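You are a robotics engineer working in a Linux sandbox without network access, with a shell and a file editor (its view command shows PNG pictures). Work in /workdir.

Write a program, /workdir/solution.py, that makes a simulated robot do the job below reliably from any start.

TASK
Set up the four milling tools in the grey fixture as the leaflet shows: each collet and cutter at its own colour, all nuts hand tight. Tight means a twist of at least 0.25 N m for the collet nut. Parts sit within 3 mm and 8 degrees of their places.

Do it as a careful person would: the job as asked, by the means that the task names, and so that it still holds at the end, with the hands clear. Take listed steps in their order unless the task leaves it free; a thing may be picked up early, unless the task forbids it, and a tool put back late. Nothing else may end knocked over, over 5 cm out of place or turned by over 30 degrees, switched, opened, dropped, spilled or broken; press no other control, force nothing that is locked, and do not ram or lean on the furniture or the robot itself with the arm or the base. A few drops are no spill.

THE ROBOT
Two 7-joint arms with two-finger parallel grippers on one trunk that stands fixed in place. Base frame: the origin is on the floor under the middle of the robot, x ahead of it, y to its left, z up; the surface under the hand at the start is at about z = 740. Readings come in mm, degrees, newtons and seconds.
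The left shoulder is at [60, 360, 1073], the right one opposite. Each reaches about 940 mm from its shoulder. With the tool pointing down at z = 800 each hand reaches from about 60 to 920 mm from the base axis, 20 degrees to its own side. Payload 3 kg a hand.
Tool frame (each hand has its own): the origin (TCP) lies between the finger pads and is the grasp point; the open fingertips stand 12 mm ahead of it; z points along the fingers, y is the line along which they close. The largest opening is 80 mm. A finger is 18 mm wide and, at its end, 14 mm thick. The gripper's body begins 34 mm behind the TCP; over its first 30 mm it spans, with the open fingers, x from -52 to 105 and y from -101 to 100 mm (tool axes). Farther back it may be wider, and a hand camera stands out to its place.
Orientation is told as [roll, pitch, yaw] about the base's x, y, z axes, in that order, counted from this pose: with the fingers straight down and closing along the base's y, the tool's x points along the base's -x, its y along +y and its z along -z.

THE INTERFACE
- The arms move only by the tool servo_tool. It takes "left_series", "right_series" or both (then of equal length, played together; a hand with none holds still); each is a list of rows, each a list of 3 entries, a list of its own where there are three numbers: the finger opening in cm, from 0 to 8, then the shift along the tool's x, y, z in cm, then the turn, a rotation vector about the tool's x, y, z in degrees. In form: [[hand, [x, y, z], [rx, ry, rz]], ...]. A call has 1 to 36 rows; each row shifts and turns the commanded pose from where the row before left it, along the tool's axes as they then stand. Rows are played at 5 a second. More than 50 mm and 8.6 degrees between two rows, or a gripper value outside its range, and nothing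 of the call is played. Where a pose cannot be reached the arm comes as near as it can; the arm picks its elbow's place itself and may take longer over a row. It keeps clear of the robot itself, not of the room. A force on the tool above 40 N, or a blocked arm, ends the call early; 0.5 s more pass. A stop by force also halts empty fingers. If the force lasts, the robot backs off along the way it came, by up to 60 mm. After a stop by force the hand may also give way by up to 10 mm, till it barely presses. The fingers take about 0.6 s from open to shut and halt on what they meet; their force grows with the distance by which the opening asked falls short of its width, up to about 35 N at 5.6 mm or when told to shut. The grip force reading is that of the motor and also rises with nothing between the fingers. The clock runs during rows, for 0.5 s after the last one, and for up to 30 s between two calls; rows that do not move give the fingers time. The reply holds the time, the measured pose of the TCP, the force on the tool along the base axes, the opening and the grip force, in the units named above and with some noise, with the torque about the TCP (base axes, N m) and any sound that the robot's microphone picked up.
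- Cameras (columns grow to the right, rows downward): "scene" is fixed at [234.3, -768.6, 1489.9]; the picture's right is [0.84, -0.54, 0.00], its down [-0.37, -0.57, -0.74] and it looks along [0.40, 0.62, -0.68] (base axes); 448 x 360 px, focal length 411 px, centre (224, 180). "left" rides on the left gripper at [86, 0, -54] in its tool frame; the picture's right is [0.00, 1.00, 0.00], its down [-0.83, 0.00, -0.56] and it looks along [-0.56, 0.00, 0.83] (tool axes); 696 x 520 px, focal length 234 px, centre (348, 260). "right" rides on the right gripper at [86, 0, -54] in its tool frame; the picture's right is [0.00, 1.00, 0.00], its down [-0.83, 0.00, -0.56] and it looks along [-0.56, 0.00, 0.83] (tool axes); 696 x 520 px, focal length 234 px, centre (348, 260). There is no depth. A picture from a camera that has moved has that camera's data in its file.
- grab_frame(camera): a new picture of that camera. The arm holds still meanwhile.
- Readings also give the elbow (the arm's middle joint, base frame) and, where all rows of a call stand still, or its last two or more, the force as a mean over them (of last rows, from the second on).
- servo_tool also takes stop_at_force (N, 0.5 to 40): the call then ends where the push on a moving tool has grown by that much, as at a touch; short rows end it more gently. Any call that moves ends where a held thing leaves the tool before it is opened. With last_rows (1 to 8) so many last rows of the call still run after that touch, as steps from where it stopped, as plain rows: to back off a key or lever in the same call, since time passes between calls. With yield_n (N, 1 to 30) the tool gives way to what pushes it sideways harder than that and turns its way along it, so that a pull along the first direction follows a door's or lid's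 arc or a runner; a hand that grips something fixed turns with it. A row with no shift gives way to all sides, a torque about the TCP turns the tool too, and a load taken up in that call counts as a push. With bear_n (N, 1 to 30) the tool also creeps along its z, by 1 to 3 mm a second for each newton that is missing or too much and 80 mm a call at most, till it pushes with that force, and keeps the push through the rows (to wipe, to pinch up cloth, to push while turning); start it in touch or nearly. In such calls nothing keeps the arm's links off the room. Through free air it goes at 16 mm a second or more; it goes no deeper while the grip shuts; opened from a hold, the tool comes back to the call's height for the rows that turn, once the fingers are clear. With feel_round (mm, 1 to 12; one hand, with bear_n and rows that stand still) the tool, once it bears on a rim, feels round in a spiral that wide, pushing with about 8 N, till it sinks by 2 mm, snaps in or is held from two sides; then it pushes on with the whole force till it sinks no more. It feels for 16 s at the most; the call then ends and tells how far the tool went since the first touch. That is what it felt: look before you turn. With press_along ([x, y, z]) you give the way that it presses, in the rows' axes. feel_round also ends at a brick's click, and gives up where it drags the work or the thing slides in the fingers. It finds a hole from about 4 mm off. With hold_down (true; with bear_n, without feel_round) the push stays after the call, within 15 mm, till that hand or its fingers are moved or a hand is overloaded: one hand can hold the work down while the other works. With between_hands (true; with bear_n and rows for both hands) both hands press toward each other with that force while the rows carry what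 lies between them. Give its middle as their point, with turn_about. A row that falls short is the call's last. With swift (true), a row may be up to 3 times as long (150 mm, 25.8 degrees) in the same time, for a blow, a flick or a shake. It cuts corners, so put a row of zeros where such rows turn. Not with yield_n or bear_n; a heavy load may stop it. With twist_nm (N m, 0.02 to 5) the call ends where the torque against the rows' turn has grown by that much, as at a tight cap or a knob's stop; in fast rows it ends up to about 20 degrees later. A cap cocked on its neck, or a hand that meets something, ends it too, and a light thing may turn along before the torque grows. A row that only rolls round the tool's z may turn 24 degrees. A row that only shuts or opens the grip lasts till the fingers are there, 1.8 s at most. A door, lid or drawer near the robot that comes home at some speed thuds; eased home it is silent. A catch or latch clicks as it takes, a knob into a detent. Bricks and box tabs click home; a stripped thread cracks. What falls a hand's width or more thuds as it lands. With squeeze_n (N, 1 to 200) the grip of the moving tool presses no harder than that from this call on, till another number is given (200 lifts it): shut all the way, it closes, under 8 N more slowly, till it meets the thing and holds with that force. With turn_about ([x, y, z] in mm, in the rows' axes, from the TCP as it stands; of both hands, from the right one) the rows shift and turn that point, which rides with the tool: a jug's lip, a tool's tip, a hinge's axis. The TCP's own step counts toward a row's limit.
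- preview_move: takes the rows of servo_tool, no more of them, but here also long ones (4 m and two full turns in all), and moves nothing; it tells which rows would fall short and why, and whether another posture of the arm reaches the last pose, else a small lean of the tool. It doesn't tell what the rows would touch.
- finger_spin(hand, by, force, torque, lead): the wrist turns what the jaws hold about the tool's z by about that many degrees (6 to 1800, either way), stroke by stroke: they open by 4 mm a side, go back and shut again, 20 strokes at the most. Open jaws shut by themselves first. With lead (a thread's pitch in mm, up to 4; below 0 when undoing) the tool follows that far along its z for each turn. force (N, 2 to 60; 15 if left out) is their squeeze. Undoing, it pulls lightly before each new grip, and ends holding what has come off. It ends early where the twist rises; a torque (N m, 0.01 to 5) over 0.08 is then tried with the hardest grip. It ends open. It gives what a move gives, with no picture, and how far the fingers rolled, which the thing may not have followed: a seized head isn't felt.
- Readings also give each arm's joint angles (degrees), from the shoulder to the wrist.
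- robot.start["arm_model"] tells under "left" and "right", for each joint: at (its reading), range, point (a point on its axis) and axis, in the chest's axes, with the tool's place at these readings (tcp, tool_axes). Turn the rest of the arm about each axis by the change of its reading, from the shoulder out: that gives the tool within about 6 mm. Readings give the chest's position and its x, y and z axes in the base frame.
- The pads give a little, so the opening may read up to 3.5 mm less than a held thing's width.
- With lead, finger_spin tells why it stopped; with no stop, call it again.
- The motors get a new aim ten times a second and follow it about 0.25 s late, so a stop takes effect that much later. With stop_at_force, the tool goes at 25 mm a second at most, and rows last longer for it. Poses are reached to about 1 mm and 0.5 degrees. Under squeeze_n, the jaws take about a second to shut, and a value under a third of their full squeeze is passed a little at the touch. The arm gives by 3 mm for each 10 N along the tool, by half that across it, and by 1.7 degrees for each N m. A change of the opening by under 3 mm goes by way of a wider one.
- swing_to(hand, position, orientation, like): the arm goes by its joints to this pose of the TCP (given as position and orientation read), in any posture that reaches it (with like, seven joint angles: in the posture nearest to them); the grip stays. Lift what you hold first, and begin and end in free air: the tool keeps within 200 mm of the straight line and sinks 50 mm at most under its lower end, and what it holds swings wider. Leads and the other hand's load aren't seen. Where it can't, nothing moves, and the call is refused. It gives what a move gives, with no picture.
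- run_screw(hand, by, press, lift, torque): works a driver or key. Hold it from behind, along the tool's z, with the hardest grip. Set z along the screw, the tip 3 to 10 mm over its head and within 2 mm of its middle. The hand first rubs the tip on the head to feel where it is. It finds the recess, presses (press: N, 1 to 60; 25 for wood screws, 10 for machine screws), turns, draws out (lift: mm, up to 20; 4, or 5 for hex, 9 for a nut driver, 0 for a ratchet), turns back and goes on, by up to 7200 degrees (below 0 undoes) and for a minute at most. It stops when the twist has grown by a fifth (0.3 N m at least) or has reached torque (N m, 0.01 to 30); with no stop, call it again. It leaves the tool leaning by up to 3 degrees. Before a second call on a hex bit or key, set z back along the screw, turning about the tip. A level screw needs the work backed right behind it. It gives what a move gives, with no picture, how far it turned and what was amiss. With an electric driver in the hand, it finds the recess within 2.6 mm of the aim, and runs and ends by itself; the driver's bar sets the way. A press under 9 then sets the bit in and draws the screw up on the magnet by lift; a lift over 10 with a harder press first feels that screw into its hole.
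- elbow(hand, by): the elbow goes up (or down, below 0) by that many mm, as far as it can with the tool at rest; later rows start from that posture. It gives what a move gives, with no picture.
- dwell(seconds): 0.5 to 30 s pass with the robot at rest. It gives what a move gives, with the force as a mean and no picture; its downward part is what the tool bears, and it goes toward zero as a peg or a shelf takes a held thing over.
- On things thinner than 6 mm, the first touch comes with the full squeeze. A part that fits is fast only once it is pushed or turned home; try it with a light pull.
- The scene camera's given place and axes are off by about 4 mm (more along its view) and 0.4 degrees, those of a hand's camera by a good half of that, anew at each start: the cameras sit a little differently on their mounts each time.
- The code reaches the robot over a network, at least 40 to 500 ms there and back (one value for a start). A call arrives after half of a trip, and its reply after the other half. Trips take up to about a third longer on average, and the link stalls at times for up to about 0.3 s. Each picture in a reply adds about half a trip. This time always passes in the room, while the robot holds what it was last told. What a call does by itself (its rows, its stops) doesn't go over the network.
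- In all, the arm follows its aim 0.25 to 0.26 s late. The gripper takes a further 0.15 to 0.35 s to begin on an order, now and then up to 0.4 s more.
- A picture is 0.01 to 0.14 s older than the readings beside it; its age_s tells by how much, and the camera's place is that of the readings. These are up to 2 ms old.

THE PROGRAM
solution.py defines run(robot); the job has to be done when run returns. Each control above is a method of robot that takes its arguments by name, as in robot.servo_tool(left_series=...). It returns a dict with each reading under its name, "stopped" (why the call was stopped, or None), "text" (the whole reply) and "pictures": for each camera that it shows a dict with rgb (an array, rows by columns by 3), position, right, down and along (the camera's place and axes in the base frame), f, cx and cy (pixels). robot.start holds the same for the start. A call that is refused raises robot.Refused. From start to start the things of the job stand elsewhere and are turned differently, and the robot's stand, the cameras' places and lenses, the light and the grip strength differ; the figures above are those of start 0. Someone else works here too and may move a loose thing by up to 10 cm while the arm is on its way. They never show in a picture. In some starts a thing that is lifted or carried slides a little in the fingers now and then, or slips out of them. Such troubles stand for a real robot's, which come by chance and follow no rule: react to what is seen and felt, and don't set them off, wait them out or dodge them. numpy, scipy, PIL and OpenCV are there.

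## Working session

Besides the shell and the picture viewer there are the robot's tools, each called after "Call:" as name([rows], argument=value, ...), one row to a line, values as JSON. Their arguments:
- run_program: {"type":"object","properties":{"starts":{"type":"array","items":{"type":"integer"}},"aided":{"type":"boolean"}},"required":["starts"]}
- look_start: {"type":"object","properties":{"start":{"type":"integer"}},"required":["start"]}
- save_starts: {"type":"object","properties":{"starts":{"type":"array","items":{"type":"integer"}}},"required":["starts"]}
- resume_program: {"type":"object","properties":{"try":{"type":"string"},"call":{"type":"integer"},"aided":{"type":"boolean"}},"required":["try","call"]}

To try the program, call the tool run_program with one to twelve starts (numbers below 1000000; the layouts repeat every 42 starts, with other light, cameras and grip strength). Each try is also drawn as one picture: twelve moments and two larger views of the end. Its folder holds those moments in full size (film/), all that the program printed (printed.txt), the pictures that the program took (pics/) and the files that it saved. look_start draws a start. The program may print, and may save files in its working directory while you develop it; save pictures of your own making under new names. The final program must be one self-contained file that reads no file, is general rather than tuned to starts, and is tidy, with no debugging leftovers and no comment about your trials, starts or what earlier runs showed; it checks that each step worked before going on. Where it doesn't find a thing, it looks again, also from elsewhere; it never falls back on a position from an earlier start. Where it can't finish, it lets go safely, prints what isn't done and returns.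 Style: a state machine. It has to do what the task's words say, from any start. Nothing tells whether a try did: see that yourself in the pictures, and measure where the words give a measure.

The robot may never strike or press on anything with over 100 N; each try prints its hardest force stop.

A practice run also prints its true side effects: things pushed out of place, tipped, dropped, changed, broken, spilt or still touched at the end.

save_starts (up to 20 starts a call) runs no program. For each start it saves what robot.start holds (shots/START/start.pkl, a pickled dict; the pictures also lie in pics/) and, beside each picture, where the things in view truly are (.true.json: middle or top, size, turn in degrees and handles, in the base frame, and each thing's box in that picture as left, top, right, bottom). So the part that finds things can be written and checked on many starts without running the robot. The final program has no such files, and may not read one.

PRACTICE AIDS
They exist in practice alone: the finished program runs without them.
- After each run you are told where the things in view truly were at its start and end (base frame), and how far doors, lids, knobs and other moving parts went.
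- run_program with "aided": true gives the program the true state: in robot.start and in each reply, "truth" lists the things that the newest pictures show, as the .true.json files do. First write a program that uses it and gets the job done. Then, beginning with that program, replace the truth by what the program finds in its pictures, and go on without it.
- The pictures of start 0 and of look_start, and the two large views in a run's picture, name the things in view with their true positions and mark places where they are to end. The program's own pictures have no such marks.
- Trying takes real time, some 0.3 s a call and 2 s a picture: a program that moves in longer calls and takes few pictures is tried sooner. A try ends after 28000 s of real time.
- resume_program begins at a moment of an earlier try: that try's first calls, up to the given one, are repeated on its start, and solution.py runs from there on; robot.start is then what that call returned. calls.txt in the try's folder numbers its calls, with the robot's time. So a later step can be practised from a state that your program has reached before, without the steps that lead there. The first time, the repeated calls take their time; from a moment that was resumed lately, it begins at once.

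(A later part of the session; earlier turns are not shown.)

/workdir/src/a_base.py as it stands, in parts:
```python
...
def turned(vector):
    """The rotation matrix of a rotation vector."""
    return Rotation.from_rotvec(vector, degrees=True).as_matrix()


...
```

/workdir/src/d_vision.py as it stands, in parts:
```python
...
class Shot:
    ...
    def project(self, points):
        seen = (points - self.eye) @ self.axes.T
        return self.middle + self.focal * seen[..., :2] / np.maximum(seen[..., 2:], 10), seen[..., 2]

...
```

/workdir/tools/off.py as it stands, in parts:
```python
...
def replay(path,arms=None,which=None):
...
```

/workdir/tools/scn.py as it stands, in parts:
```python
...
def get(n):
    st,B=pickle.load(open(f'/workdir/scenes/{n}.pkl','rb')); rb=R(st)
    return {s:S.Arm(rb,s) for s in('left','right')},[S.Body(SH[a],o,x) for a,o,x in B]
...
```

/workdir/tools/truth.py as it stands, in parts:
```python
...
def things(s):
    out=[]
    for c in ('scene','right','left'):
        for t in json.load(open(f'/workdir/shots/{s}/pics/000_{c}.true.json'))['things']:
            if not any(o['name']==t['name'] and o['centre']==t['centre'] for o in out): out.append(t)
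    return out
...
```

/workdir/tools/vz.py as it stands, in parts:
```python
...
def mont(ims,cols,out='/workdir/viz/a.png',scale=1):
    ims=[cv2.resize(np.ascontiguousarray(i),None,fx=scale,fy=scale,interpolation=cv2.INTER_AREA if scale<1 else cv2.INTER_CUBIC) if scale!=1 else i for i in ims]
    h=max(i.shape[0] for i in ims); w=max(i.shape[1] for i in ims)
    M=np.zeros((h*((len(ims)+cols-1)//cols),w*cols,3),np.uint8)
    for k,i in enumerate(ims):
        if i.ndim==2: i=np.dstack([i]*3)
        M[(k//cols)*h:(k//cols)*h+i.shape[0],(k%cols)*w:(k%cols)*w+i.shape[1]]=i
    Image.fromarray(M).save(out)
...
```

```bash
cd /workdir; cat src/d_vision.py
```

```text
# ---------------------------------------------------------------- pictures

BENCH_TINT = np.array([-0.21, -0.13])
LIKELY, SURE = 0.47, 0.6

# Log red/green and log blue/green against the bench's, and how far off they may be.
TINTS = {Look.RED: (1.0, 0.05, 0.45), Look.YELLOW: (0.43, -0.95, 0.42), Look.GREEN: (-0.45, -0.35, 0.33),
         Look.BLUE: (0.0, 0.6, 0.28), Look.GOLD: (0.54, -0.95, 0.45), Look.WOOD: (0.42, -0.28, 0.19),
         Look.PAPER: (0.25, 0.07, 0.1), Look.BENCH: (0.0, 0.0, 0.09), Look.STEEL: (0.2, 0.1, 0.13),
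         Look.BLACK: (0.12, 0.1, 0.25), Look.GREY: (0.2, 0.14, 0.2)}
# Log brightness against the bench's at which a look fades out, and at which it is full.
SHADES = {Look.PAPER: (0.0, 0.3), Look.BENCH: (-1.3, -0.8), Look.STEEL: (-1.0, -0.4), Look.BLACK: (-0.1, -0.9),
          Look.GREY: (-1.4, -0.6)}


def looks_of(rgb):
    """How much each pixel has of each look, from 0 to 255."""
    light = np.log(cv2.GaussianBlur(rgb, (0, 0), 0.6) + 4)
    tint, shade = light[..., ::2] - light[..., 1:2], light.mean(axis=2)
    bench, level = BENCH_TINT, np.median(shade)
    for width in (0.11, 0.08, 0.06):
        alike = np.linalg.norm(tint[::4, ::4] - bench, axis=2) < width
        if alike.sum() > 200:
            bench, level = np.median(tint[::4, ::4][alike], axis=0), np.median(shade[::4, ::4][alike])
    red, blue, shade = tint[..., 0] - float(bench[0]), tint[..., 1] - float(bench[1]), shade - float(level)
    looks = np.full((*shade.shape, len(Look)), 255, np.uint8)
    for look, (r, b, width) in TINTS.items():
        match = 255 / (1 + (((red - r) ** 2 + (blue - b) ** 2) / width ** 2) ** 3)
        if look in SHADES:
            none, full = SHADES[look]
            match *= np.clip((shade - none) / (full - none), 0, 1)
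        looks[..., look] = match
    looks[..., Look.NOT_WOOD] = 255 - looks[..., Look.WOOD]
    return looks


class Shot:
    """A picture from a hand's camera."""

    GRIPPER_ROW = 446

    def __init__(self, arm, picture):
        self.arm, self.tool = arm, (arm.place, arm.axes)
        self.given_eye = np.array(picture["position"], float)
        self.given_axes = np.array([picture[name] for name in ("right", "down", "along")], float)
        self.focal, self.middle = float(picture["f"]), np.array([picture["cx"], picture["cy"]]) - 0.5
        rgb = picture["rgb"].astype(np.float32)
        self.tones, self.looks = np.sqrt(rgb * (120 / rgb.mean()) + 4) * 22, looks_of(rgb)
        self.fingers = [arm.place + half @ arm.axes.T
                        for piece in FINGER for half in np.split(fingers(arm.width, [piece]), 2)]
        self.cover, self.backdrop = np.zeros(rgb.shape[:2], np.float32), np.zeros(rgb.shape[:2], np.uint8)
        self.aim()
        self.hide_behind([])

    def aim(self):
        """Take in what is known of how the camera really sits on its mount."""
        self.eye = self.given_eye + self.arm.mount_error[:3] @ self.given_axes
        self.axes = turned(self.arm.mount_error[3:]).T @ self.given_axes

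    def project(self, points):
        seen = (points - self.eye) @ self.axes.T
        return self.middle + self.focal * seen[..., :2] / np.maximum(seen[..., 2:], 10), seen[..., 2]

    def hide_behind(self, solids):
        """Note for each pixel which known solid shows there, and the height under which it blocks the view."""
        pieces = []
        for solid in solids:
            rings = np.linspace(*solid.ends(), int(solid.half_length // 6) + 2)
            pieces += [(np.vstack(pair), solid.look) for pair in zip(rings, rings[1:])]
        self.cover[:], self.backdrop[:] = 0, Look.BENCH
        for corners, look in sorted(pieces, key=lambda piece: piece[0][:, 2].max()):
            pixels, depth = self.project(corners)
            if depth.max() > 10:
                hull = cv2.convexHull(np.round(pixels).astype(np.int32))
                cv2.fillConvexPoly(self.cover, hull, corners[:, 2].max())
                cv2.fillConvexPoly(self.backdrop, hull, int(look))
        for finger in self.fingers:
            hull = cv2.convexHull(np.round(self.project(finger)[0]).astype(np.int32))
            cv2.fillConvexPoly(self.cover, hull, np.inf)
            cv2.polylines(self.cover, [hull], True, np.inf, 9)
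        self.cover[self.GRIPPER_ROW:] = self.cover[:3] = self.cover[:, :3] = self.cover[:, -3:] = np.inf

    def locate(self, points):
        """The points' rows and columns, and which of them are in view."""
        pixels, depth = self.project(points)
        rows = np.clip(pixels[..., 1] + 0.5, 0, self.cover.shape[0] - 1).astype(int)
        columns = np.clip(pixels[..., 0] + 0.5, 0, self.cover.shape[1] - 1).astype(int)
        return rows, columns, (depth > 20) & (self.cover[rows, columns] < points[..., 2] + 1)

    def evidence(self, points, looks):
        """How much more the points show their looks than the backdrop's (0 to 1), and which are in view."""
        rows, columns, seen = self.locate(points)
        own = self.looks[rows, columns, looks] + 15.0
        return own / (own + self.looks[rows, columns, self.backdrop[rows, columns]] + 40.0), seen

    def compare(self, body, reach):
        """A body's edge points in view, how many pixels across the edge a shift of each makes, and
        the picture's slope across it, at half pixels to either side."""
        edges = body.shape.outline((self.eye - body.origin) @ body.axes)
        edges = edges[self.locate(body.at(edges[:, :3]))[2]]
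        if len(edges) < 8:
            return np.zeros((0, 3)), np.zeros((0, 3)), np.zeros((0, 4 * reach + 1))
        points = body.at(edges[:, :3])
        pixels, depth = self.project(points)
        along = unit(self.project(points + 0.1 * edges[:, 3:] @ body.axes.T)[0] - pixels)
        normals = along[:, ::-1] * [1, -1]
        outward = np.sum(normals * (pixels - self.middle), axis=1) / self.focal
        rates = np.column_stack([normals, -outward]) @ self.axes * (self.focal / depth)[:, None]
        spots = pixels[:, None] + np.arange(-reach - 0.5, reach + 0.6, 0.5)[:, None] * normals[:, None]
        tones = sum(cv2.remap(self.tones, (spots + aside * along[:, None]).astype(np.float32), None, cv2.INTER_CUBIC)
                    for aside in (-1, 0, 1)) / 3
        change = tones[:, 2:] - tones[:, :-2]
        return points, rates, np.linalg.norm(3 * change - 2 * change.mean(axis=2, keepdims=True), axis=2)


def nearest_edges(slopes):
    """For each run of slopes the way to its best edge, in pixels, and how clear that edge is."""
    before, here, after = slopes[:, :-2], slopes[:, 1:-1], slopes[:, 2:]
    steps = (np.arange(here.shape[1]) - here.shape[1] // 2) / 2
    peaks = np.where((here >= after) & (here > before), here, 0)
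    best = np.arange(len(slopes)), (np.sqrt(peaks) * np.exp(-0.5 * (steps / steps[-1]) ** 2)).argmax(axis=1)
    bend = np.minimum(before[best] - 2 * here[best] + after[best], -1e-3)
    between = np.clip((before[best] - after[best]) / bend / 4, -0.25, 0.25)
    return steps[best[1]] + between, np.clip((peaks[best] - 4) / 12, 0, 1)


def edge_table(body, shots, reach, arms=()):
    """For a body's edge points in all shots: how they move with its pose and the arms' mounts, and the slopes."""
    rows, slopes = [np.zeros((0, 6 + 6 * len(arms)))], [np.zeros((0, 4 * reach + 1))]
    for shot in shots:
        points, rates, slope = shot.compare(body, reach)
        pose = np.hstack([rates, np.radians(np.cross(points - body.origin, rates))])
        mount = -np.hstack([rates @ shot.axes.T, np.radians(np.cross(points - shot.eye, rates)) @ shot.axes.T])
        rows.append(np.hstack([pose] + [mount * (arm is shot.arm) for arm in arms]))
        slopes.append(slope)
    return np.vstack(rows), np.vstack(slopes)


def likeness(shape, origins, axes, shots):
    """For many poses of a shape, how well the pictures show its surfaces there, from 0 to 1."""
    points = origins[:, None] + shape.skin[:, :3] @ np.swapaxes(axes, 1, 2)
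    normals = shape.skin[:, 3:6] @ np.swapaxes(axes, 1, 2)
    looks = shape.skin[:, 6].astype(int)
    found, weight = np.zeros(points.shape[:2]), np.zeros(points.shape[:2])
    for shot in shots:
        evidence, seen = shot.evidence(points, looks)
        facing = np.maximum(np.sum(normals * unit(shot.eye - origins)[:, None], axis=2), 0) * seen
        found, weight = found + facing * evidence, weight + facing
    groups = looks[:, None] == np.unique(looks)
    return np.exp(np.log((found @ groups + 0.2) / (weight @ groups + 0.5)).mean(axis=1))


def shots_of(place, shots, most):
    """The nearest shots that have the place in their picture."""
    def shows(shot):
        pixel, depth = shot.project(place)
        return depth > 20 and -20 < pixel[0] < shot.cover.shape[1] + 20 and -20 < pixel[1] < shot.GRIPPER_ROW

    return sorted(filter(shows, shots), key=lambda shot: np.linalg.norm(shot.eye - place))[:most]


def doubt(shift, turn, axes=np.eye(3)):
    """How firmly a pose is believed, given the doubt along and about the axes."""
    frame = np.kron(np.eye(2), axes)
    return frame @ np.diag(np.r_[np.broadcast_to(shift, 3), np.broadcast_to(turn, 3)] ** -2.0) @ frame.T


def fit(body, shots, firmness, reaches=(4, 3, 2, 2), arms=()):
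    """The body moved so that its edges meet the pictures'; the arms' camera mounts are fitted with it."""
    start = body
    prior = np.kron(np.eye(1 + len(arms)), doubt(3.0, 0.4))
    prior[:6, :6] = firmness
    for reach in reaches:
        rows, slopes = edge_table(body, shots, reach, arms)
        gaps, clear = nearest_edges(slopes)
        gone = np.concatenate([body.origin - start.origin, turn_between(start.axes, body.axes)]
                              + [arm.mount_error for arm in arms])
        step = np.zeros(len(prior))
        for width in reach * np.array([0.5, 0.5, 0.25, 0.25, 0.25]):
            weighted = rows.T * (clear / (1 + ((gaps - rows @ step) / width) ** 2))
            step = np.linalg.solve(weighted @ rows + prior, weighted @ gaps - prior @ gone)
        body = replace(body, origin=body.origin + step[:3], axes=turned(step[3:6]) @ body.axes)
        for arm, change in zip(arms, step[6:].reshape(-1, 6)):
            arm.mount_error = arm.mount_error + change
        for shot in shots:
            shot.aim()
    gaps, clear = nearest_edges(edge_table(body, shots, 3)[1])
    met = np.sum(clear * np.exp(-gaps ** 2)) / (len(gaps) + 20)
    return replace(body, grade=float(met * likeness(body.shape, body.origin[None], body.axes[None], shots)[0]) ** 0.5)


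def grope(body, shots, shift, turn, axes=np.eye(3)):
    """The pose near the body's, by so much along and about the axes, that the pictures bear out best."""
    chance = np.random.default_rng(0)
    for scale, reach in ((1.0, 16), (0.7, 12), (0.45, 9), (0.3, 7)):
        rows, slopes = edge_table(body, shots, reach)
        edges = ndimage.gaussian_filter1d(np.minimum(slopes, 30), 4 * scale, axis=1)
        edges -= edges.mean(axis=1, keepdims=True)

        def edge_scores(steps):
            spots = np.clip(2 * (rows @ steps.T + reach) + 0.5, 0, 4 * reach).astype(int)
            return np.take_along_axis(edges, spots, axis=1).sum(axis=0) / (len(edges) + 20)

        steps = chance.normal(size=(400, 6)) * scale
        steps = np.hstack([steps[:, :3] * shift @ axes.T, steps[:, 3:] * turn @ axes.T])
        steps[0] = 0
        scores = edge_scores(steps)
        steps, scores = steps[np.argsort(-scores)[:60]], np.sort(scores)[:-61:-1]
        origins, turns = body.origin + steps[:, :3], turned(steps[:, 3:]) @ body.axes
        best = (np.log(likeness(body.shape, origins, turns, shots)) + scores / 20).argmax()
        body = replace(body, origin=origins[best], axes=turns[best])
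    return body


def spots(look, radius, places, shots, most):
    """Where on a sheet of places (4 mm apart) the pictures agree best on a blot of that look."""
    found, weight = np.zeros(places.shape[:2]), np.full(places.shape[:2], 0.5)
    for shot in shots:
        evidence, seen = shot.evidence(places, look)
        found, weight = found + seen * evidence, weight + seen
    blot = ndimage.gaussian_filter((found / weight) ** 4, radius / 8)
    result = []
    while len(result) < most and blot.max() > 0.01:
        result.append(places[np.unravel_index(blot.argmax(), blot.shape)])
        blot[np.linalg.norm(places - result[-1], axis=2) < 16 + radius / 2] = 0
    return result


def floor_under(places, furniture):
    """The height of what would bear a thing at these places."""
    floor = np.full(places.shape[:-1], TABLE)
    for body in furniture:
        slab = body.solids[0]
        if slab.axes[2, 2] > 0.99:
            over = (np.abs((places - slab.centre) @ slab.axes)[..., :2] < slab.size).all(axis=-1)
            floor[over] = slab.centre[2] + slab.half_length
    return floor


def guesses(shape, shots, furniture, area, most):
    """Resting poses at which the pictures may show the shape, the likeliest first."""
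    xs, ys = (np.arange(low, high, 4.0) for low, high in area)
    sheet = grid(xs, ys, [0]).reshape(len(xs), len(ys), 3)
    mark, look, radius = shape.mark
    floor = floor_under(sheet, furniture)
    holes = np.where(floor > TABLE + 15, TABLE + HOLE_FLOOR, floor)
    result = []
    for tilt, height in shape.rests:
        yaws = [0] if isinstance(shape, Lathe) and tilt in (0, 180) else np.arange(0, 360, 12)
        axes = turned(np.outer(yaws, UP)) @ turned([0, tilt, 0])
        steps = np.arange(-1, 2) * radius / 3 if len(yaws) > 1 else np.arange(-4, 5) * 3
        shifts = grid(steps, steps, [0])
        places = sheet + UP * ((floor if tilt else holes) + height + (axes[0] @ mark)[2])[..., None]
        for spot in spots(look, radius, places, shots, most):
            origins = ((spot - axes @ mark)[:, None] + shifts).reshape(-1, 3)
            turns = axes.repeat(len(shifts), axis=0)
            scores = likeness(shape, origins, turns, shots_of(spot, shots, 10))
            result.append(Body(shape, origins[scores.argmax()], turns[scores.argmax()], scores.max()))
    return sorted(result, key=lambda body: -body.grade)


FLAT = doubt((20, 20, 0.01), (0.01, 0.01, 10))


def find_furniture(shape, shots, area):
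    """The best match for a thing that stands flat on the bench, if there is a good one."""
    matches = [fit(grope(guess, shots, np.array([12, 12, 0]), 4 * UP), shots, FLAT, (8, 6, 4, 3, 2))
               for guess in guesses(shape, shots, [], area, 10 if shape is FIXTURE else 50)[:4]]
    return max((match for match in matches if match.grade > LIKELY), key=lambda match: match.grade, default=None)


def sharpen(body, shots):
    """A loose part's pose as exactly as the shots give it."""
    if abs(body.axis[2]) > 0.99:
        body = grope(body, shots, np.array([3, 3, 0]), 0)
        return fit(body, shots, doubt((10, 10, 0.1), 0.1))
    return fit(grope(body, shots, np.array([5, 5, 2]), 8), shots, doubt(5, 10))


def collides(body, others, share=0.5):
    """Whether the core of a part is where something else is."""
    core = np.array([solid.centre for solid in body.solids])
    radii = np.array([min(solid.size) for solid in body.solids])
    in_hole = body.axis[2] > 0.99
    solids = solids_of(other for other in others if not (in_hole and other.shape in FURNITURE[:2]))
    return bool(np.any(np.minimum(distance(solids, core, 30), core[:, 2] - TABLE) < radii * share))


def find_parts(wanted, shots, known, area, least):
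    """Parts of the wanted shapes (with how many of each), apart from the known bodies."""
    furniture = [body for body in known if not isinstance(body.shape, Lathe)]
    for shot in shots:
        shot.hide_behind(solids_of(known))
    matches = []
    for shape, count in wanted.items():
        sure, tries = [], 0
        for guess in guesses(shape, shots, furniture, area, 4 + 4 * count):
            if guess.grade < 0.4 or len(sure) == count or tries == 4 + 4 * count:
                break
            if not collides(guess, known, -0.5) and not collides(guess, sure):
                matches.append(sharpen(guess, shots_of(guess.origin, shots, 10)))
                tries += 1
                if matches[-1].grade > SURE and not collides(matches[-1], known + sure):
                    sure.append(matches[-1])
    found = []
    for body in sorted(matches, key=lambda match: -match.grade):
        taken = sum(other.shape is body.shape for other in found)
        if body.grade > least and taken < wanted[body.shape] and not collides(body, known + found):
            found.append(body)
    return found
```

```bash
cd /workdir; for f in tools/build.sh tools/lg.py tools/off.py tools/ev.py tools/scn.py tools/top.py dev.py /tmp/a.py; do echo "#### $f"; cat $f; done
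```

```text
#### tools/build.sh
#!/bin/bash
# build.sh [dev] : concatenates src/*.py into solution.py (with the logging shim if dev)
cd /workdir
cat src/*.py > solution.py
if [ "$1" = dev ]; then cat tools/dev.py >> solution.py; fi
#### tools/lg.py
import pickle,cv2,numpy as np
def log(path):
    out=[]
    with open(path if path.endswith('.pkl') else path+'/log.pkl','rb') as f:
        while True:
            try: n,k,r=pickle.load(f)
            except EOFError: break
            for p in r.get('pictures',{}).values(): p['rgb']=cv2.imdecode(p['rgb'],1)
            out.append((n,k,r))
    return out
def pics(L): 
    return [dict(p,hand=c) for n,k,r in L if n=='grab_frame' for c,p in r['pictures'].items()]
def truth(L):
    out=[]
    for n,k,r in L:
        for t in r.get('truth',[]) or []:
            if not any(o['name']==t['name'] and np.linalg.norm(np.subtract(o['centre'],t['centre']))<3 for o in out): out.append(t)
    return out
#### tools/off.py
"""offline access to the program's parts and logs"""
import sys,glob,types,time
sys.path.insert(0,'/workdir/tools')
import os
os.environ.setdefault('OMP_NUM_THREADS','1'); os.environ.setdefault('OPENBLAS_NUM_THREADS','1')
import numpy as np, cv2
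from lg import log,truth
from vz import mont
np.set_printoptions(precision=2,suppress=True,linewidth=170)
S=types.ModuleType('S'); sys.modules['S']=S
for f in sorted(glob.glob('/workdir/src/*.py')): exec(compile(open(f).read(),f,'exec'),S.__dict__)
class R:
    Refused=Exception
    def __init__(s,st): s.start=st
def replay(path,arms=None,which=None):
    L=log(path); rb=R(L[0][2]); arms=arms or {s:S.Arm(rb,s) for s in('left','right')}; shots=[]; last=L[0][2]; n_=0
    for i,(n,k,r) in enumerate(L):
        if n=='grab_frame':
            if which is None or n_ in which:
                a=arms[k['camera']]; a.reply=last; sh=S.Shot(a,r['pictures'][k['camera']]); sh.rgb=r['pictures'][k['camera']]['rgb']; sh.call=i; sh.truth=r.get('truth'); sh.hide_behind([]); shots.append(sh)
            n_+=1
        elif 'left_position' in r: last=r
    return L,arms,shots
def draw(sh,bodies,scale=2,col=(255,0,255),all=False):
    im=cv2.resize(sh.rgb,None,fx=scale,fy=scale,interpolation=cv2.INTER_CUBIC)
    for b in bodies:
        P=b.at(b.shape.outline((sh.eye-b.origin)@b.axes)[:,:3]); uv,d=sh.project(P); ok=(d>20) if all else sh.locate(P)[2]
        for u,v in np.round((uv[ok]+.5)*scale-.5).astype(int):
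            if 0<=u<im.shape[1]-1 and 0<=v<im.shape[0]-1: im[v:v+1+(scale>2),u:u+1+(scale>2)]=col
    return im
def yaw(b): return np.degrees(np.arctan2(b.axes[1,0],b.axes[0,0]))
NAMES={'ball nose cutter':'red cutter','taper cutter':'yellow cutter','end cutter':'green cutter','roughing cutter':'blue cutter'}
def tname(t): return NAMES.get(t['name'],t['name'])
def taxis(t): return S.heading(t['yaw'],90-t['tilt'])
def tcentre(t):
    c=np.array(t['centre'])
    return c+taxis(t)*(35-t['size'][2]/2) if 'cutter' in t['name'] else c
#### tools/ev.py
import sys; sys.path.insert(0,'/workdir/tools')
from off import *
def scene(path,which=None):
    L,arms,shots=replay(path,which=which)
    F=[S.find_furniture(S.FIXTURE,shots,((300,950),(-700,600)))]; area=S.BENCH+F[0].origin[:2,None]
    for x in shots: x.hide_behind(S.solids_of(F))
    F=[S.fit(F[0],shots,S.FLAT,(8,6,4,3,2,2),list(arms.values()))]
    for sh in S.FURNITURE:
        for x in shots: x.hide_behind(S.solids_of(F))
        F.append(S.find_furniture(sh,shots,area))
    rej=[]
    for w in ({S.HOLDER:4},{S.NUT:4},dict.fromkeys(S.COLLETS.values(),1),dict.fromkeys(S.CUTTERS.values(),1)):
        F+=S.find_parts(w,shots,F,area,S.LIKELY); rej+=getattr(S.find_parts,'last',[])
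    return L,arms,shots,F,rej
if __name__=='__main__':
  for path in sys.argv[1:]:
    t0=time.time(); L,arms,shots,F,rej=scene(path); T=truth(L)
    print(path.split('/')[-1],'%.0fs'%(time.time()-t0),*[f'{b.grade:.2f}' for b in F[:4]],end='')
    o=[]
    for t in T:
        n=tname(t)
        if n in('leaflet','plywood carrier','collet block'): continue
        c=[b for b in F if b.shape.name==n]
        b=min(c,key=lambda b:np.linalg.norm(b.origin-tcentre(t))) if c else None
        if b is None or np.linalg.norm(b.origin-tcentre(t))>8: o.append(f'**MISS {n} {t["centre"]} {t["tilt"]}**'); continue
        e=np.linalg.norm(b.origin-tcentre(t)); a=abs(S.angle_between(b.axis,S.UP)-t['tilt'])
        o.append(f'{e:.1f}'+(f'/{a:.0f}' if a>1.5 else '')+f':{b.grade*100:.0f}')
    fp=[(round(b.grade,2),b.shape.name,b.origin.round().tolist()) for b in rej if not any(np.linalg.norm(b.origin-tcentre(t))<15 and tname(t)==b.shape.name for t in T) and not S.collides(b,F[:4])]
    print('    ',*o,'| FP',*sorted(fp,reverse=True)[:2])
#### tools/scn.py
# caches the scenes found in survey logs
from ev import *
import pickle
os.makedirs('/workdir/scenes',exist_ok=True)
SH={s.name:s for s in [S.FIXTURE,*S.FURNITURE,S.HOLDER,S.NUT,*S.COLLETS.values(),*S.CUTTERS.values()]}
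def get(n):
    st,B=pickle.load(open(f'/workdir/scenes/{n}.pkl','rb')); rb=R(st)
    return {s:S.Arm(rb,s) for s in('left','right')},[S.Body(SH[a],o,x) for a,o,x in B]
if __name__=='__main__':
  for path in sys.argv[1:]:
    L,arms,shots,F,_=scene(path,range(16)); n=int(path.split('start')[-1])%42
    st={k:v for k,v in L[0][2].items() if k!='pictures'}
    pickle.dump((st,[(b.shape.name,b.origin,b.axes) for b in F]),open(f'/workdir/scenes/{n}.pkl','wb')); print(n,len(F),end='; ')
#### tools/top.py
from scn import *
def top(F,c,half=130,px=2.2,pts=None):
    n=int(2*half*px); im=np.full((n,n,3),(40,70,50),np.uint8)
    f=lambda P:np.stack([(c[1]+half-P[...,1])*px,(c[0]+half-P[...,0])*px],-1).round().astype(np.int32)
    for s in sorted(S.solids_of(F),key=lambda s:s.ends()[...,2].max()):
        e=s.ends().reshape(-1,3); h=cv2.convexHull(f(e)); g=int(np.clip(80+(e[:,2].max()-740)*1.5,0,255))
        cv2.fillConvexPoly(im,h,(g,g,g)); cv2.polylines(im,[h],True,(0,0,0))
    for P,col in pts or []:
        for u,v in f(P): cv2.circle(im,(int(u),int(v)),1,col,-1)
    cv2.line(im,(10,n-10),(10+int(20*px),n-10),(255,255,0),2)
    return im
#### dev.py
#### /tmp/a.py
import sys; sys.path.insert(0,'/workdir/tools')
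from scn import *
print(len(S.HAND),len(S.fingers(10)),[len(S.holds_of(s)) for s in (S.HOLDER,S.NUT,S.COLLETS[0],S.CUTTERS[0])])
for n in (1,2,4,12,13,15,18,24,32,35,38,41):
    arms,F=get(n); t0=time.time(); o=[]
    stacks=[]; cur=list(F)
    for stage,(key,z) in enumerate((('holder',814),('d collet|w collet|n collet|e collet',865),('cutter',883),('nut',874))):
        parts=[b for b in F[4:] if any(b.shape.name.endswith(k) for k in key.split('|'))]
        cur=[b for b in cur if b not in parts]
        o.append('|')
        for b in parts:
            so=S.solids_of(cur+[p for p in parts if p is not b]); P=S.picks_of(b,so); H=S.holds_of(b.shape); r=[]
            for a in arms.values():
                Q=S.in_reach(a,P,so); f=Q[H[Q.tags,5]>0]
                r.append((f.costs[0],f'{a.side[0]}{f.costs[0]:.0f}/{H[f.tags[0],2]:.0f}') if len(f) else (50+Q.costs[0],f'*R{a.side[0]}{Q.costs[0]:.0f}*') if len(Q) else (99,f'**NONE{b.origin.round()}{len(P)}**'))
            o.append(min(r)[1])
        for c,y in S.SOCKETS.items():
            cur.append(S.Body([S.HOLDER,S.COLLETS[c],S.CUTTERS[c],S.NUT][stage],F[0].at([0,y,z-740]),np.eye(3)))
    print(n,'%.0fs'%(time.time()-t0),*o)cat: dev.py: No such file or directory
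```

```bash
cd /workdir; cat tools/dev.py; cat solution.py | tail -70; cat tools/truth.py; cat tools/vz.py; ls runs; cat tools/lib0.py
```

```text
# ---- dev shim
import pickle as _pk
class _Log:
    def __init__(s,r):
        s._r=r; s.start=r.start; s.Refused=r.Refused; s.f=open('log.pkl','wb'); s.truth=r.start.get('truth'); s.n=0; s.last=r.start
        s._w('start',{},r.start)
    def _w(s,name,k,rep):
        rep=dict(rep)
        if 'pictures' in rep: rep['pictures']={c:{**p,'rgb':cv2.imencode('.png',p['rgb'])[1]} for c,p in rep['pictures'].items()}
        _pk.dump((name,k,rep),s.f); s.f.flush()
    def __getattr__(s,name):
        def f(**k):
            try: rep=getattr(s._r,name)(**k)
            except s.Refused as e:
                s._w(name,k,{'refused':str(e)}); raise
            s.n+=1; s._w(name,k,rep); s.truth=rep.get('truth',s.truth)
            if 't' in rep: s.last=rep
            return rep
        return f
_run=run
def run(robot):
    _run(_Log(robot))
        start = self.axes
        shift = place - self.place
        turn = np.zeros(3) if axes is None else start.T @ turn_between(start, axes)
        n = int(max(1, np.ceil(np.linalg.norm(shift) / step), np.ceil(np.linalg.norm(turn) / 8)))
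        return self.play([((start @ turned(turn * i / n)).T @ shift / n, turn / n) for i in range(n)], **options)

    def settle(self, place, axes, within=0.5):
        """Take out what is left of the error after a move."""
        for _ in range(3):
            if np.linalg.norm(place - self.place) < within and np.linalg.norm(turn_between(self.axes, axes)) < 0.6:
                return
            self.glide(place, axes, step=10)

    def swing(self, q):
        """Go to a posture by the joints, in legs short enough to keep near the straight way."""
        start = self.posture
        legs = int(np.ceil(np.abs((q - start) * [1, 1, 1, 1, 1, 1, 0.4]).max() / 60))
        for i in range(1, legs + 1):
            via = start + (q - start) * i / legs
            place, axes = (v[0] for v in self.linkage.forward(via[None])[:2])
            angles = Rotation.from_matrix(axes @ FINGERS_DOWN).as_euler("xyz", degrees=True)
            stopped = self.call("swing_to", hand=self.side, position=place.tolist(),
                                orientation=angles.tolist(), like=via.tolist())
            if stopped:
                raise Setback(f"a swing was stopped: {stopped}")

    def shoot(self):
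        self.hold_still()
        return Shot(self, self.robot.grab_frame(camera=self.side)["pictures"][self.side])


class Shot:
    def __init__(s,arm,p): pass
def run(robot):
    arms={s:Arm(robot,s) for s in ('left','right')}
    def view(a,x,y,z,yaw,lean):
        q,ok=a.linkage.postures(np.array([[x,y,z]],float),tool_axes([yaw],[lean]))
        if not ok[0]: print('unreachable',a.side,x,y,z,yaw,lean); return
        a.swing(q[0]); a.shoot()
        e=np.abs(a.posture-q[0]).max()
        if e>3: print('posture differs',a.side,x,y,yaw,q[0].round(),a.posture)
    L,Rr=arms['left'],arms['right']
    Rr.swing(Arm.PARK)
    for v in [(550,340,1000,0,15),(790,340,1000,0,0),(790,110,1000,0,0),(550,110,1000,0,15),(680,20,960,70,10),(680,20,960,-70,10),(720,20,960,180,10)]: view(L,*v)
    L.swing(Arm.PARK)
    for v in [(720,-200,960,180,10),(680,-200,960,70,10),(680,-200,960,-70,10),(550,-120,1000,0,15),(790,-120,1000,0,0),(790,-350,1000,0,0),(790,-580,1000,0,0),(550,-580,1000,0,15),(550,-350,1000,0,15)]: view(Rr,*v)


# ---- dev shim
import pickle as _pk
class _Log:
    def __init__(s,r):
        s._r=r; s.start=r.start; s.Refused=r.Refused; s.f=open('log.pkl','wb'); s.truth=r.start.get('truth'); s.n=0; s.last=r.start
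        s._w('start',{},r.start)
    def _w(s,name,k,rep):
        rep=dict(rep)
        if 'pictures' in rep: rep['pictures']={c:{**p,'rgb':cv2.imencode('.png',p['rgb'])[1]} for c,p in rep['pictures'].items()}
        _pk.dump((name,k,rep),s.f); s.f.flush()
    def __getattr__(s,name):
        def f(**k):
            try: rep=getattr(s._r,name)(**k)
            except s.Refused as e:
                s._w(name,k,{'refused':str(e)}); raise
            s.n+=1; s._w(name,k,rep); s.truth=rep.get('truth',s.truth)
            if 't' in rep: s.last=rep
            return rep
        return f
_run=run
def run(robot):
    _run(_Log(robot))
import json,pickle,numpy as np
def things(s):
    out=[]
    for c in ('scene','right','left'):
        for t in json.load(open(f'/workdir/shots/{s}/pics/000_{c}.true.json'))['things']:
            if not any(o['name']==t['name'] and o['centre']==t['centre'] for o in out): out.append(t)
    return out
def start(s): return pickle.load(open(f'/workdir/shots/{s}/start.pkl','rb'))
import numpy as np, pickle, cv2
from PIL import Image
def load(path):
    r=pickle.load(open(path,'rb')); (k,p),=r['pictures'].items(); p['hand']=k; return p
def mont(ims,cols,out='/workdir/viz/a.png',scale=1):
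    ims=[cv2.resize(np.ascontiguousarray(i),None,fx=scale,fy=scale,interpolation=cv2.INTER_AREA if scale<1 else cv2.INTER_CUBIC) if scale!=1 else i for i in ims]
    h=max(i.shape[0] for i in ims); w=max(i.shape[1] for i in ims)
    M=np.zeros((h*((len(ims)+cols-1)//cols),w*cols,3),np.uint8)
    for k,i in enumerate(ims):
        if i.ndim==2: i=np.dstack([i]*3)
        M[(k//cols)*h:(k//cols)*h+i.shape[0],(k%cols)*w:(k%cols)*w+i.shape[1]]=i
    Image.fromarray(M).save(out)
def axes(p): return np.array([p['right'],p['down'],p['along']])
def proj(p,X):
    c=(np.asarray(X,float)-p['position'])@axes(p).T
    return np.stack([p['cx']+p['f']*c[...,0]/c[...,2],p['cy']+p['f']*c[...,1]/c[...,2]],-1)
def ray(p,uv):
    d=np.array([(uv[0]-p['cx'])/p['f'],(uv[1]-p['cy'])/p['f'],1])@axes(p); return d/np.linalg.norm(d)
def tri(obs):
    A=np.zeros((3,3)); b=np.zeros(3)
    for p,uv in obs:
        d=ray(p,uv); M=np.eye(3)-np.outer(d,d); A+=M; b+=M@p['position']
    return np.linalg.solve(A,b)
def plane(p,o,u,v,us,vs):
    X=np.asarray(o,float)+us[None,:,None]*np.asarray(u,float)+vs[:,None,None]*np.asarray(v,float)
    m=(proj(p,X)-.5).astype(np.float32)
    return cv2.remap(p['rgb'],m[...,0],m[...,1],cv2.INTER_CUBIC)
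def grid(a,us,vs,step=10):
    a=a.copy()
    for k in range(int(np.ceil(min(us)/step)),int(max(us)//step)+1):
        i=int(np.argmin(abs(us-k*step))); a[::4,i]=(255,255,0) if k%5==0 else (0,200,255)
        if k%5==0: cv2.putText(a,str(k*step),(i+2,12),0,.45,(255,255,0),1)
    for k in range(int(np.ceil(min(vs)/step)),int(max(vs)//step)+1):
        i=int(np.argmin(abs(vs-k*step))); a[i,::4]=(255,255,0) if k%5==0 else (0,200,255)
        if k%5==0: cv2.putText(a,str(k*step),(2,i-2),0,.45,(255,255,0),1)
    return a
002_start1
005_start0
006_start0
007_start0
008_start0
009_start0
010_start0
011_start1
011_start12
011_start13
011_start15
011_start18
011_start2
011_start24
011_start32
011_start35
011_start38
011_start4
011_start41
import numpy as np, pickle, time
from scipy.spatial.transform import Rotation as Rot
R0=np.diag([-1.,1.,-1.])
def rpy(r,p,y): return Rot.from_euler('xyz',[r,p,y],degrees=True).as_matrix()@R0
def to_rpy(R): return Rot.from_matrix(R@R0).as_euler('xyz',degrees=True)
class B:
    def __init__(s,robot):
        s.r=robot; s.last=robot.start; s.n=0
        s.open={h:robot.start[h+'_gripper_width'] for h in('left','right')}
        for h in s.open: s.open[h]=min(80,s.open[h])
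    def pose(s,h): return np.array(s.last[h+'_position'],float), rpy(*s.last[h+'_orientation'])
    def rows(s,h,p,R,op=None,step=45,turn=8,start=None):
        p0,Ra=start or s.pose(h)
        if op is not None: s.open[h]=op
        rv=Rot.from_matrix(Ra.T@R).as_rotvec()
        n=int(max(1,np.ceil(np.linalg.norm(p-p0)/step),np.ceil(np.degrees(np.linalg.norm(rv))/turn)))
        out=[]
        for i in range(n):
            Ri=Ra@Rot.from_rotvec(rv*i/n).as_matrix()
            out.append([s.open[h]/10,list(Ri.T@(p-p0)/n/10),list(np.degrees(rv)/n)])
        return out
    def play(s,h,rows,**k):
        for i in range(0,len(rows),36):
            s.last=s.r.servo_tool(**{h+'_series':rows[i:i+36]},**k)
            if s.last['stopped']: print('STOP',s.last['stopped']); break
        return s.last
    def move(s,h,p,R=None,op=None,step=45,turn=8,**k):
        if R is None: R=s.pose(h)[1]
        return s.play(h,s.rows(h,np.array(p,float),R,op,step,turn),**k)
    def grip(s,h,op,n=1,**k):
        s.open[h]=op
        return s.play(h,[[op/10,[0,0,0],[0,0,0]]]*n,**k)
    def snap(s,h,name):
        r=s.r.grab_frame(camera=h); s.last={**s.last,**r}
        pickle.dump(r,open(name+'.pkl','wb')); return r
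    def show(s,h,tag=''):
        L=s.last; print(tag,'t',L['t'],L[h+'_position'],L[h+'_orientation'],'F',L[h+'_contact_force'],'T',L[h+'_torque'],'w',L[h+'_gripper_width'],'g',L[h+'_grasp_force'],'q',L[h+'_joint angles'],L['stopped'])
def frame(z,x):
    z=np.array(z,float); z/=np.linalg.norm(z); x=np.array(x,float); x=x-z*(x@z); x/=np.linalg.norm(x)
    return np.stack([x,np.cross(z,x),z],1)
UP=np.array([0,0,1.])
def sw(b,h,p,R,like=None):
    b.last=b.r.swing_to(hand=h,position=[float(v) for v in p],orientation=[float(v) for v in to_rpy(R)],**({'like':like} if like else {}))
def near(b,name,p):
    T=[t for t in b.last['truth'] if name in t['name']]
    t=min(T,key=lambda t:np.linalg.norm(np.array(t['centre'])-p)); return t['centre'],t['yaw'],t['tilt']
def extra(b): 
    return [l for l in b.last['text'].split('\n') if not l.startswith(('left_','right_','chest','t:','left joints','right joints'))]
SOCK=[np.array([680.2,-121.3+y,0]) for y in (135.3,45.1,-45.1,-135.3)]
```

View /workdir/start0/pics/000_scene.png

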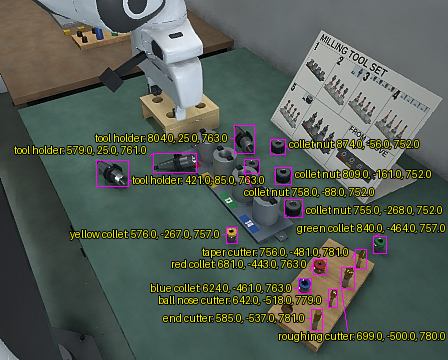

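```bash
cd /workdir; cat > /tmp/b.py <<'E'
import sys; sys.path.insert(0,'/workdir/tools')
from truth import *
for s in range(42):
    T=things(s); o={}
    for t in T:
        k='H' if 'holder' in t['name'] else 'N' if 'nut' in t['name'] else 'K' if 'cutter' in t['name'] else 'C' if t['name'].endswith('collet') else None
        if k is None: continue
        c=t['centre']
        o.setdefault(k,[]).append(f"{c[0]:.0f},{c[1]:.0f}"+('' if (k=='H' and t['tilt']>60) or (k=='N' and t['tilt']<3) or (k=='K' and t['tilt']<3) else f"/{c[2]-740:.0f}/{t['tilt']:.0f}"))
    print(s,*[k+' '+' '.join(o.get(k,[])) for k in 'HN'],'C',*[x for x in o.get('C',[]) if not x.endswith('/23/0')],'K',*[x for x in o.get('K',[]) if '/' in x])
E
python3 /tmp/b.py
```

```text
0 H 739,402 804,25 421,85 579,25 N 874,-56 758,-88 809,-161 755,-268 C 576,-267/17/0 840,-464/17/0 K
1 H 486,111 486,-52 421,246 699,-55 N 733,72 827,-18 736,-184 775,-296 C 709,-319/17/0 534,-214/17/0 825,-374/17/0 615,-353/11/83 K
2 H 602,268/64/0 401,60 543,37 789,138 N 759,18 699,-82 797,-195 653,-369 C 688,-303/17/0 534,-349/17/0 K
3 H 489,251 397,-22 668,100 712,-116 N 758,13 820,-71 739,-227 719,-334 C 652,-366/17/0 480,-240/17/0 823,-420/17/0 K
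4 H 819,171 807,359 517,179 436,247 N 726,78 840,2 713,-72 823,-217 C 740,-167/17/0 560,-238/17/0 816,-282/17/0 552,-167/17/0 K
5 H 840,192 532,53 665,107 741,-46 N 812,66 698,-133 790,-69 787,-229 C 762,-297/17/0 512,-270/17/0 683,-318/17/0 620,-364/17/0 K
6 H 485,57 461,-131 597,414 833,275 N 736,92 759,-20 728,-195 773,-283 C 685,-312/17/0 558,-266/17/0 758,-397/17/0 634,-311/11/83 K
7 H 464,124 559,331 761,66 737,336 N 722,-19 712,-106 800,-157 714,-232 C 701,-292/17/0 382,-394/17/0 804,-321/17/0 544,-339/17/0 K
8 H 434,71 456,246 710,-43 759,83 N 773,-15 803,-95 709,-170 793,-191 C 797,-275/17/0 494,-307/17/0 811,-447/17/0 492,-215/17/0 K
9 H 465,35 727,-36 821,231 703,80 N 799,72 807,-68 827,-186 728,-183 C 789,-283/17/0 526,-227/17/0 748,-408/17/0 K
10 H 723,-32 377,154 809,175 480,-57 N 722,-88 789,-11 703,-269 773,-241 C 757,-343/17/0 585,-390/17/0 833,-262/17/0 523,-347/17/0 K
11 H 762,135 488,370 435,115 698,222/64/0 N 760,65 736,-59 764,-139 756,-297 C 546,-302/17/0 813,-348/17/0 658,-272/17/0 K
12 H 428,190 827,244 698,319/64/0 586,150 N 792,49 752,-29 769,-110 760,-194 C 605,-273/17/0 735,-256/17/0 555,-238/17/0 K
13 H 543,133 545,11 590,-138 729,259 N 780,-172 870,-200 765,-253 852,-370 C 729,-495/17/0 912,-589/17/0 746,-404/17/0 K
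14 H 609,379 529,45 462,197 845,-69 N 807,109 828,-105 820,-211 713,-299 C 703,-369/17/0 399,-280/17/0 853,-326/17/0 K
15 H 473,58 831,177 821,315 551,169 N 743,33 750,-46 825,-37 831,-119 C 697,-100/17/0 482,-132/17/0 790,-288/17/0 667,-268/11/83 K
16 H 474,-112 766,8 625,337 862,171 N 827,-157 710,-122 697,-207 740,-300 C 674,-396/17/0 539,-394/17/0 821,-378/17/0 512,-445/17/0 K
17 H 494,151 518,-104 752,49 839,212 N 847,80 782,-93 779,-223 852,-148 C 751,-297/17/0 564,-357/17/0 887,-215/17/0 815,-294/17/0 K
18 H 755,186 737,-38 452,35 534,89 N 699,99 780,21 817,-66 698,-82 C 814,-196/17/0 510,-200/17/0 705,-227/17/0 572,-237/17/0 K
19 H 905,183 541,389 698,268/64/0 700,65 N 786,-7 810,-134 718,-200 749,-272 C 688,-336/17/0 449,-470/17/0 K
20 H 495,225 551,160 814,326 384,215 N 698,156 804,-14 779,-94 692,-247 C 447,-347/17/0 K
21 H 526,174 453,-63 417,270 620,421 N 761,102 704,19 725,-144 812,-188 C 556,-307/17/0 704,-299/17/0 718,-204/17/0 K
22 H 732,-44 429,48 803,178 483,-156 N 823,-60 790,-181 717,-227 716,-344 C 793,-352/17/0 467,-387/17/0 848,-366/17/0 K
23 H 390,70 896,243 474,347 707,347 N 738,56 701,-68 706,-226 867,-258 C 775,-301/17/0 578,-323/17/0 844,-390/17/0 495,-267/17/0 K
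24 H 408,214 833,9 738,-26 539,-13 N 813,131 700,-209 808,-178 740,-280 C 365,-279/17/0 835,-309/17/0 724,-356/17/0 K
25 H 891,273 563,301 490,87 841,119 N 750,-75 756,-161 831,-91 801,-245 C 798,-316/17/0 535,-208/17/0 854,-325/17/0 597,-227/17/0 K
26 H 797,147 533,-21 702,65 517,74 N 804,-57 719,-62 757,-147 703,-288 C 510,-327/17/0 825,-338/17/0 765,-304/17/0 K
27 H 536,-45 771,-11 698,273 453,188 N 802,-100 721,-205 723,-342 810,-270 C 755,-428/17/0 676,-454/17/0 K
28 H 790,288 453,3 805,412 650,156 N 742,102 776,-25 849,-77 696,-239 C 771,-164/17/0 510,-128/17/0 809,-225/17/0 593,-275/17/0 K
29 H 671,406 828,106 538,198 488,-15 N 879,-65 746,-31 823,-150 848,-298 C 566,-186/17/0 884,-400/17/0 K
30 H 483,-12 472,130 554,23 808,190 N 704,3 765,-127 845,-91 734,-286 C 556,-390/17/0 755,-360/17/0 707,-399/17/0 K
31 H 509,175 382,-44 877,223 433,-198 N 788,6 728,-114 737,-194 842,-327 C 704,-405/17/0 437,-425/17/0 695,-299/17/0 576,-384/17/0 K
32 H 555,-99 505,-173 912,135 732,46 N 830,28 817,-103 840,-248 747,-282 C 570,-324/17/0 880,-456/17/0 678,-462/17/0 K
33 H 440,22 869,227 465,186 583,31 N 870,100 870,-128 791,-100 795,-216 C 855,-391/17/0 K
34 H 832,211 521,-29 394,12 707,406 N 815,-43 734,13 700,-65 776,-194 C 696,-288/17/0 505,-329/17/0 781,-279/17/0 683,-386/17/0 K
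35 H 838,14 533,-274 726,-115 715,189 N 817,-269 697,-258 727,-435 701,-357 C 394,-514/17/0 706,-564/17/0 527,-529/17/0 K
36 H 447,0 811,-62 825,239 805,76 N 706,88 707,-104 733,-214 726,-287 C 548,-206/17/0 536,-309/17/0 805,-259/17/0 K
37 H 704,102 465,125 802,192 459,-98 N 845,32 722,-51 818,-147 735,-167 C 419,-375/17/0 841,-384/17/0 674,-404/17/0 K
38 H 697,116 829,297 624,465 818,191 N 816,94 824,-26 737,-42 732,-120 C 529,-275/17/0 769,-250/17/0 K
39 H 409,-127 594,-250 714,204 841,34 N 748,-198 886,-200 796,-354 774,-283 C 737,-433/17/0 433,-392/17/0 784,-487/17/0 837,-440/17/0 K
40 H 884,123 826,-46 511,-137 585,278 N 748,-40 807,-150 729,-289 772,-387 C 717,-479/17/0 422,-355/17/0 783,-495/17/0 665,-424/17/0 K
41 H 561,95 458,-49 451,287 466,120 N 794,220 819,-53 736,-40 775,-193 C 700,-267/17/0 550,-226/17/0 686,-213/17/0 K
```

```bash
cd /workdir; cat > /tmp/c.py <<'E'
import sys; sys.path.insert(0,'/workdir/tools')
from scn import *
L,arms,shots=replay('runs/011_start1')
a,F=get(1); lf=F[3]
face=S.turned([0,20,0])
us=np.arange(215,-215,-.45); vs=np.arange(290,-5,-.45)
P=lf.at(np.stack(np.broadcast_arrays(0,us[None,:],vs[:,None]),-1)@face.T)
best=[]
for sh in shots:
    uv,d=sh.project(P); ok=(d>20)&(uv[...,0]>0)&(uv[...,0]<696)&(uv[...,1]>0)&(uv[...,1]<446)
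    best.append((ok.mean(),-np.linalg.norm(sh.eye-lf.origin),sh))
best.sort(key=lambda b:(-round(b[0],1),-b[1])); print([(round(b[0],2),round(b[1])) for b in best])
sh=best[0][2]; uv,d=sh.project(P)
mont([cv2.remap(sh.rgb,uv.astype(np.float32),None,cv2.INTER_CUBIC)],1)
E
python3 /tmp/c.py; ls viz pics | head -40
```

```text
[(np.float64(0.85), -374), (np.float64(0.85), -389), (np.float64(0.66), -485), (np.float64(0.55), -518), (np.float64(0.49), -374), (np.float64(0.5), -378), (np.float64(0.37), -477), (np.float64(0.25), -532), (np.float64(0.26), -543), (np.float64(0.26), -615), (np.float64(0.26), -641), (np.float64(0.18), -302), (np.float64(0.22), -403), (np.float64(0.19), -660), (np.float64(0.18), -761), (np.float64(0.13), -381)]
pics:

viz:
a.png
b.png
scenes0.png
```

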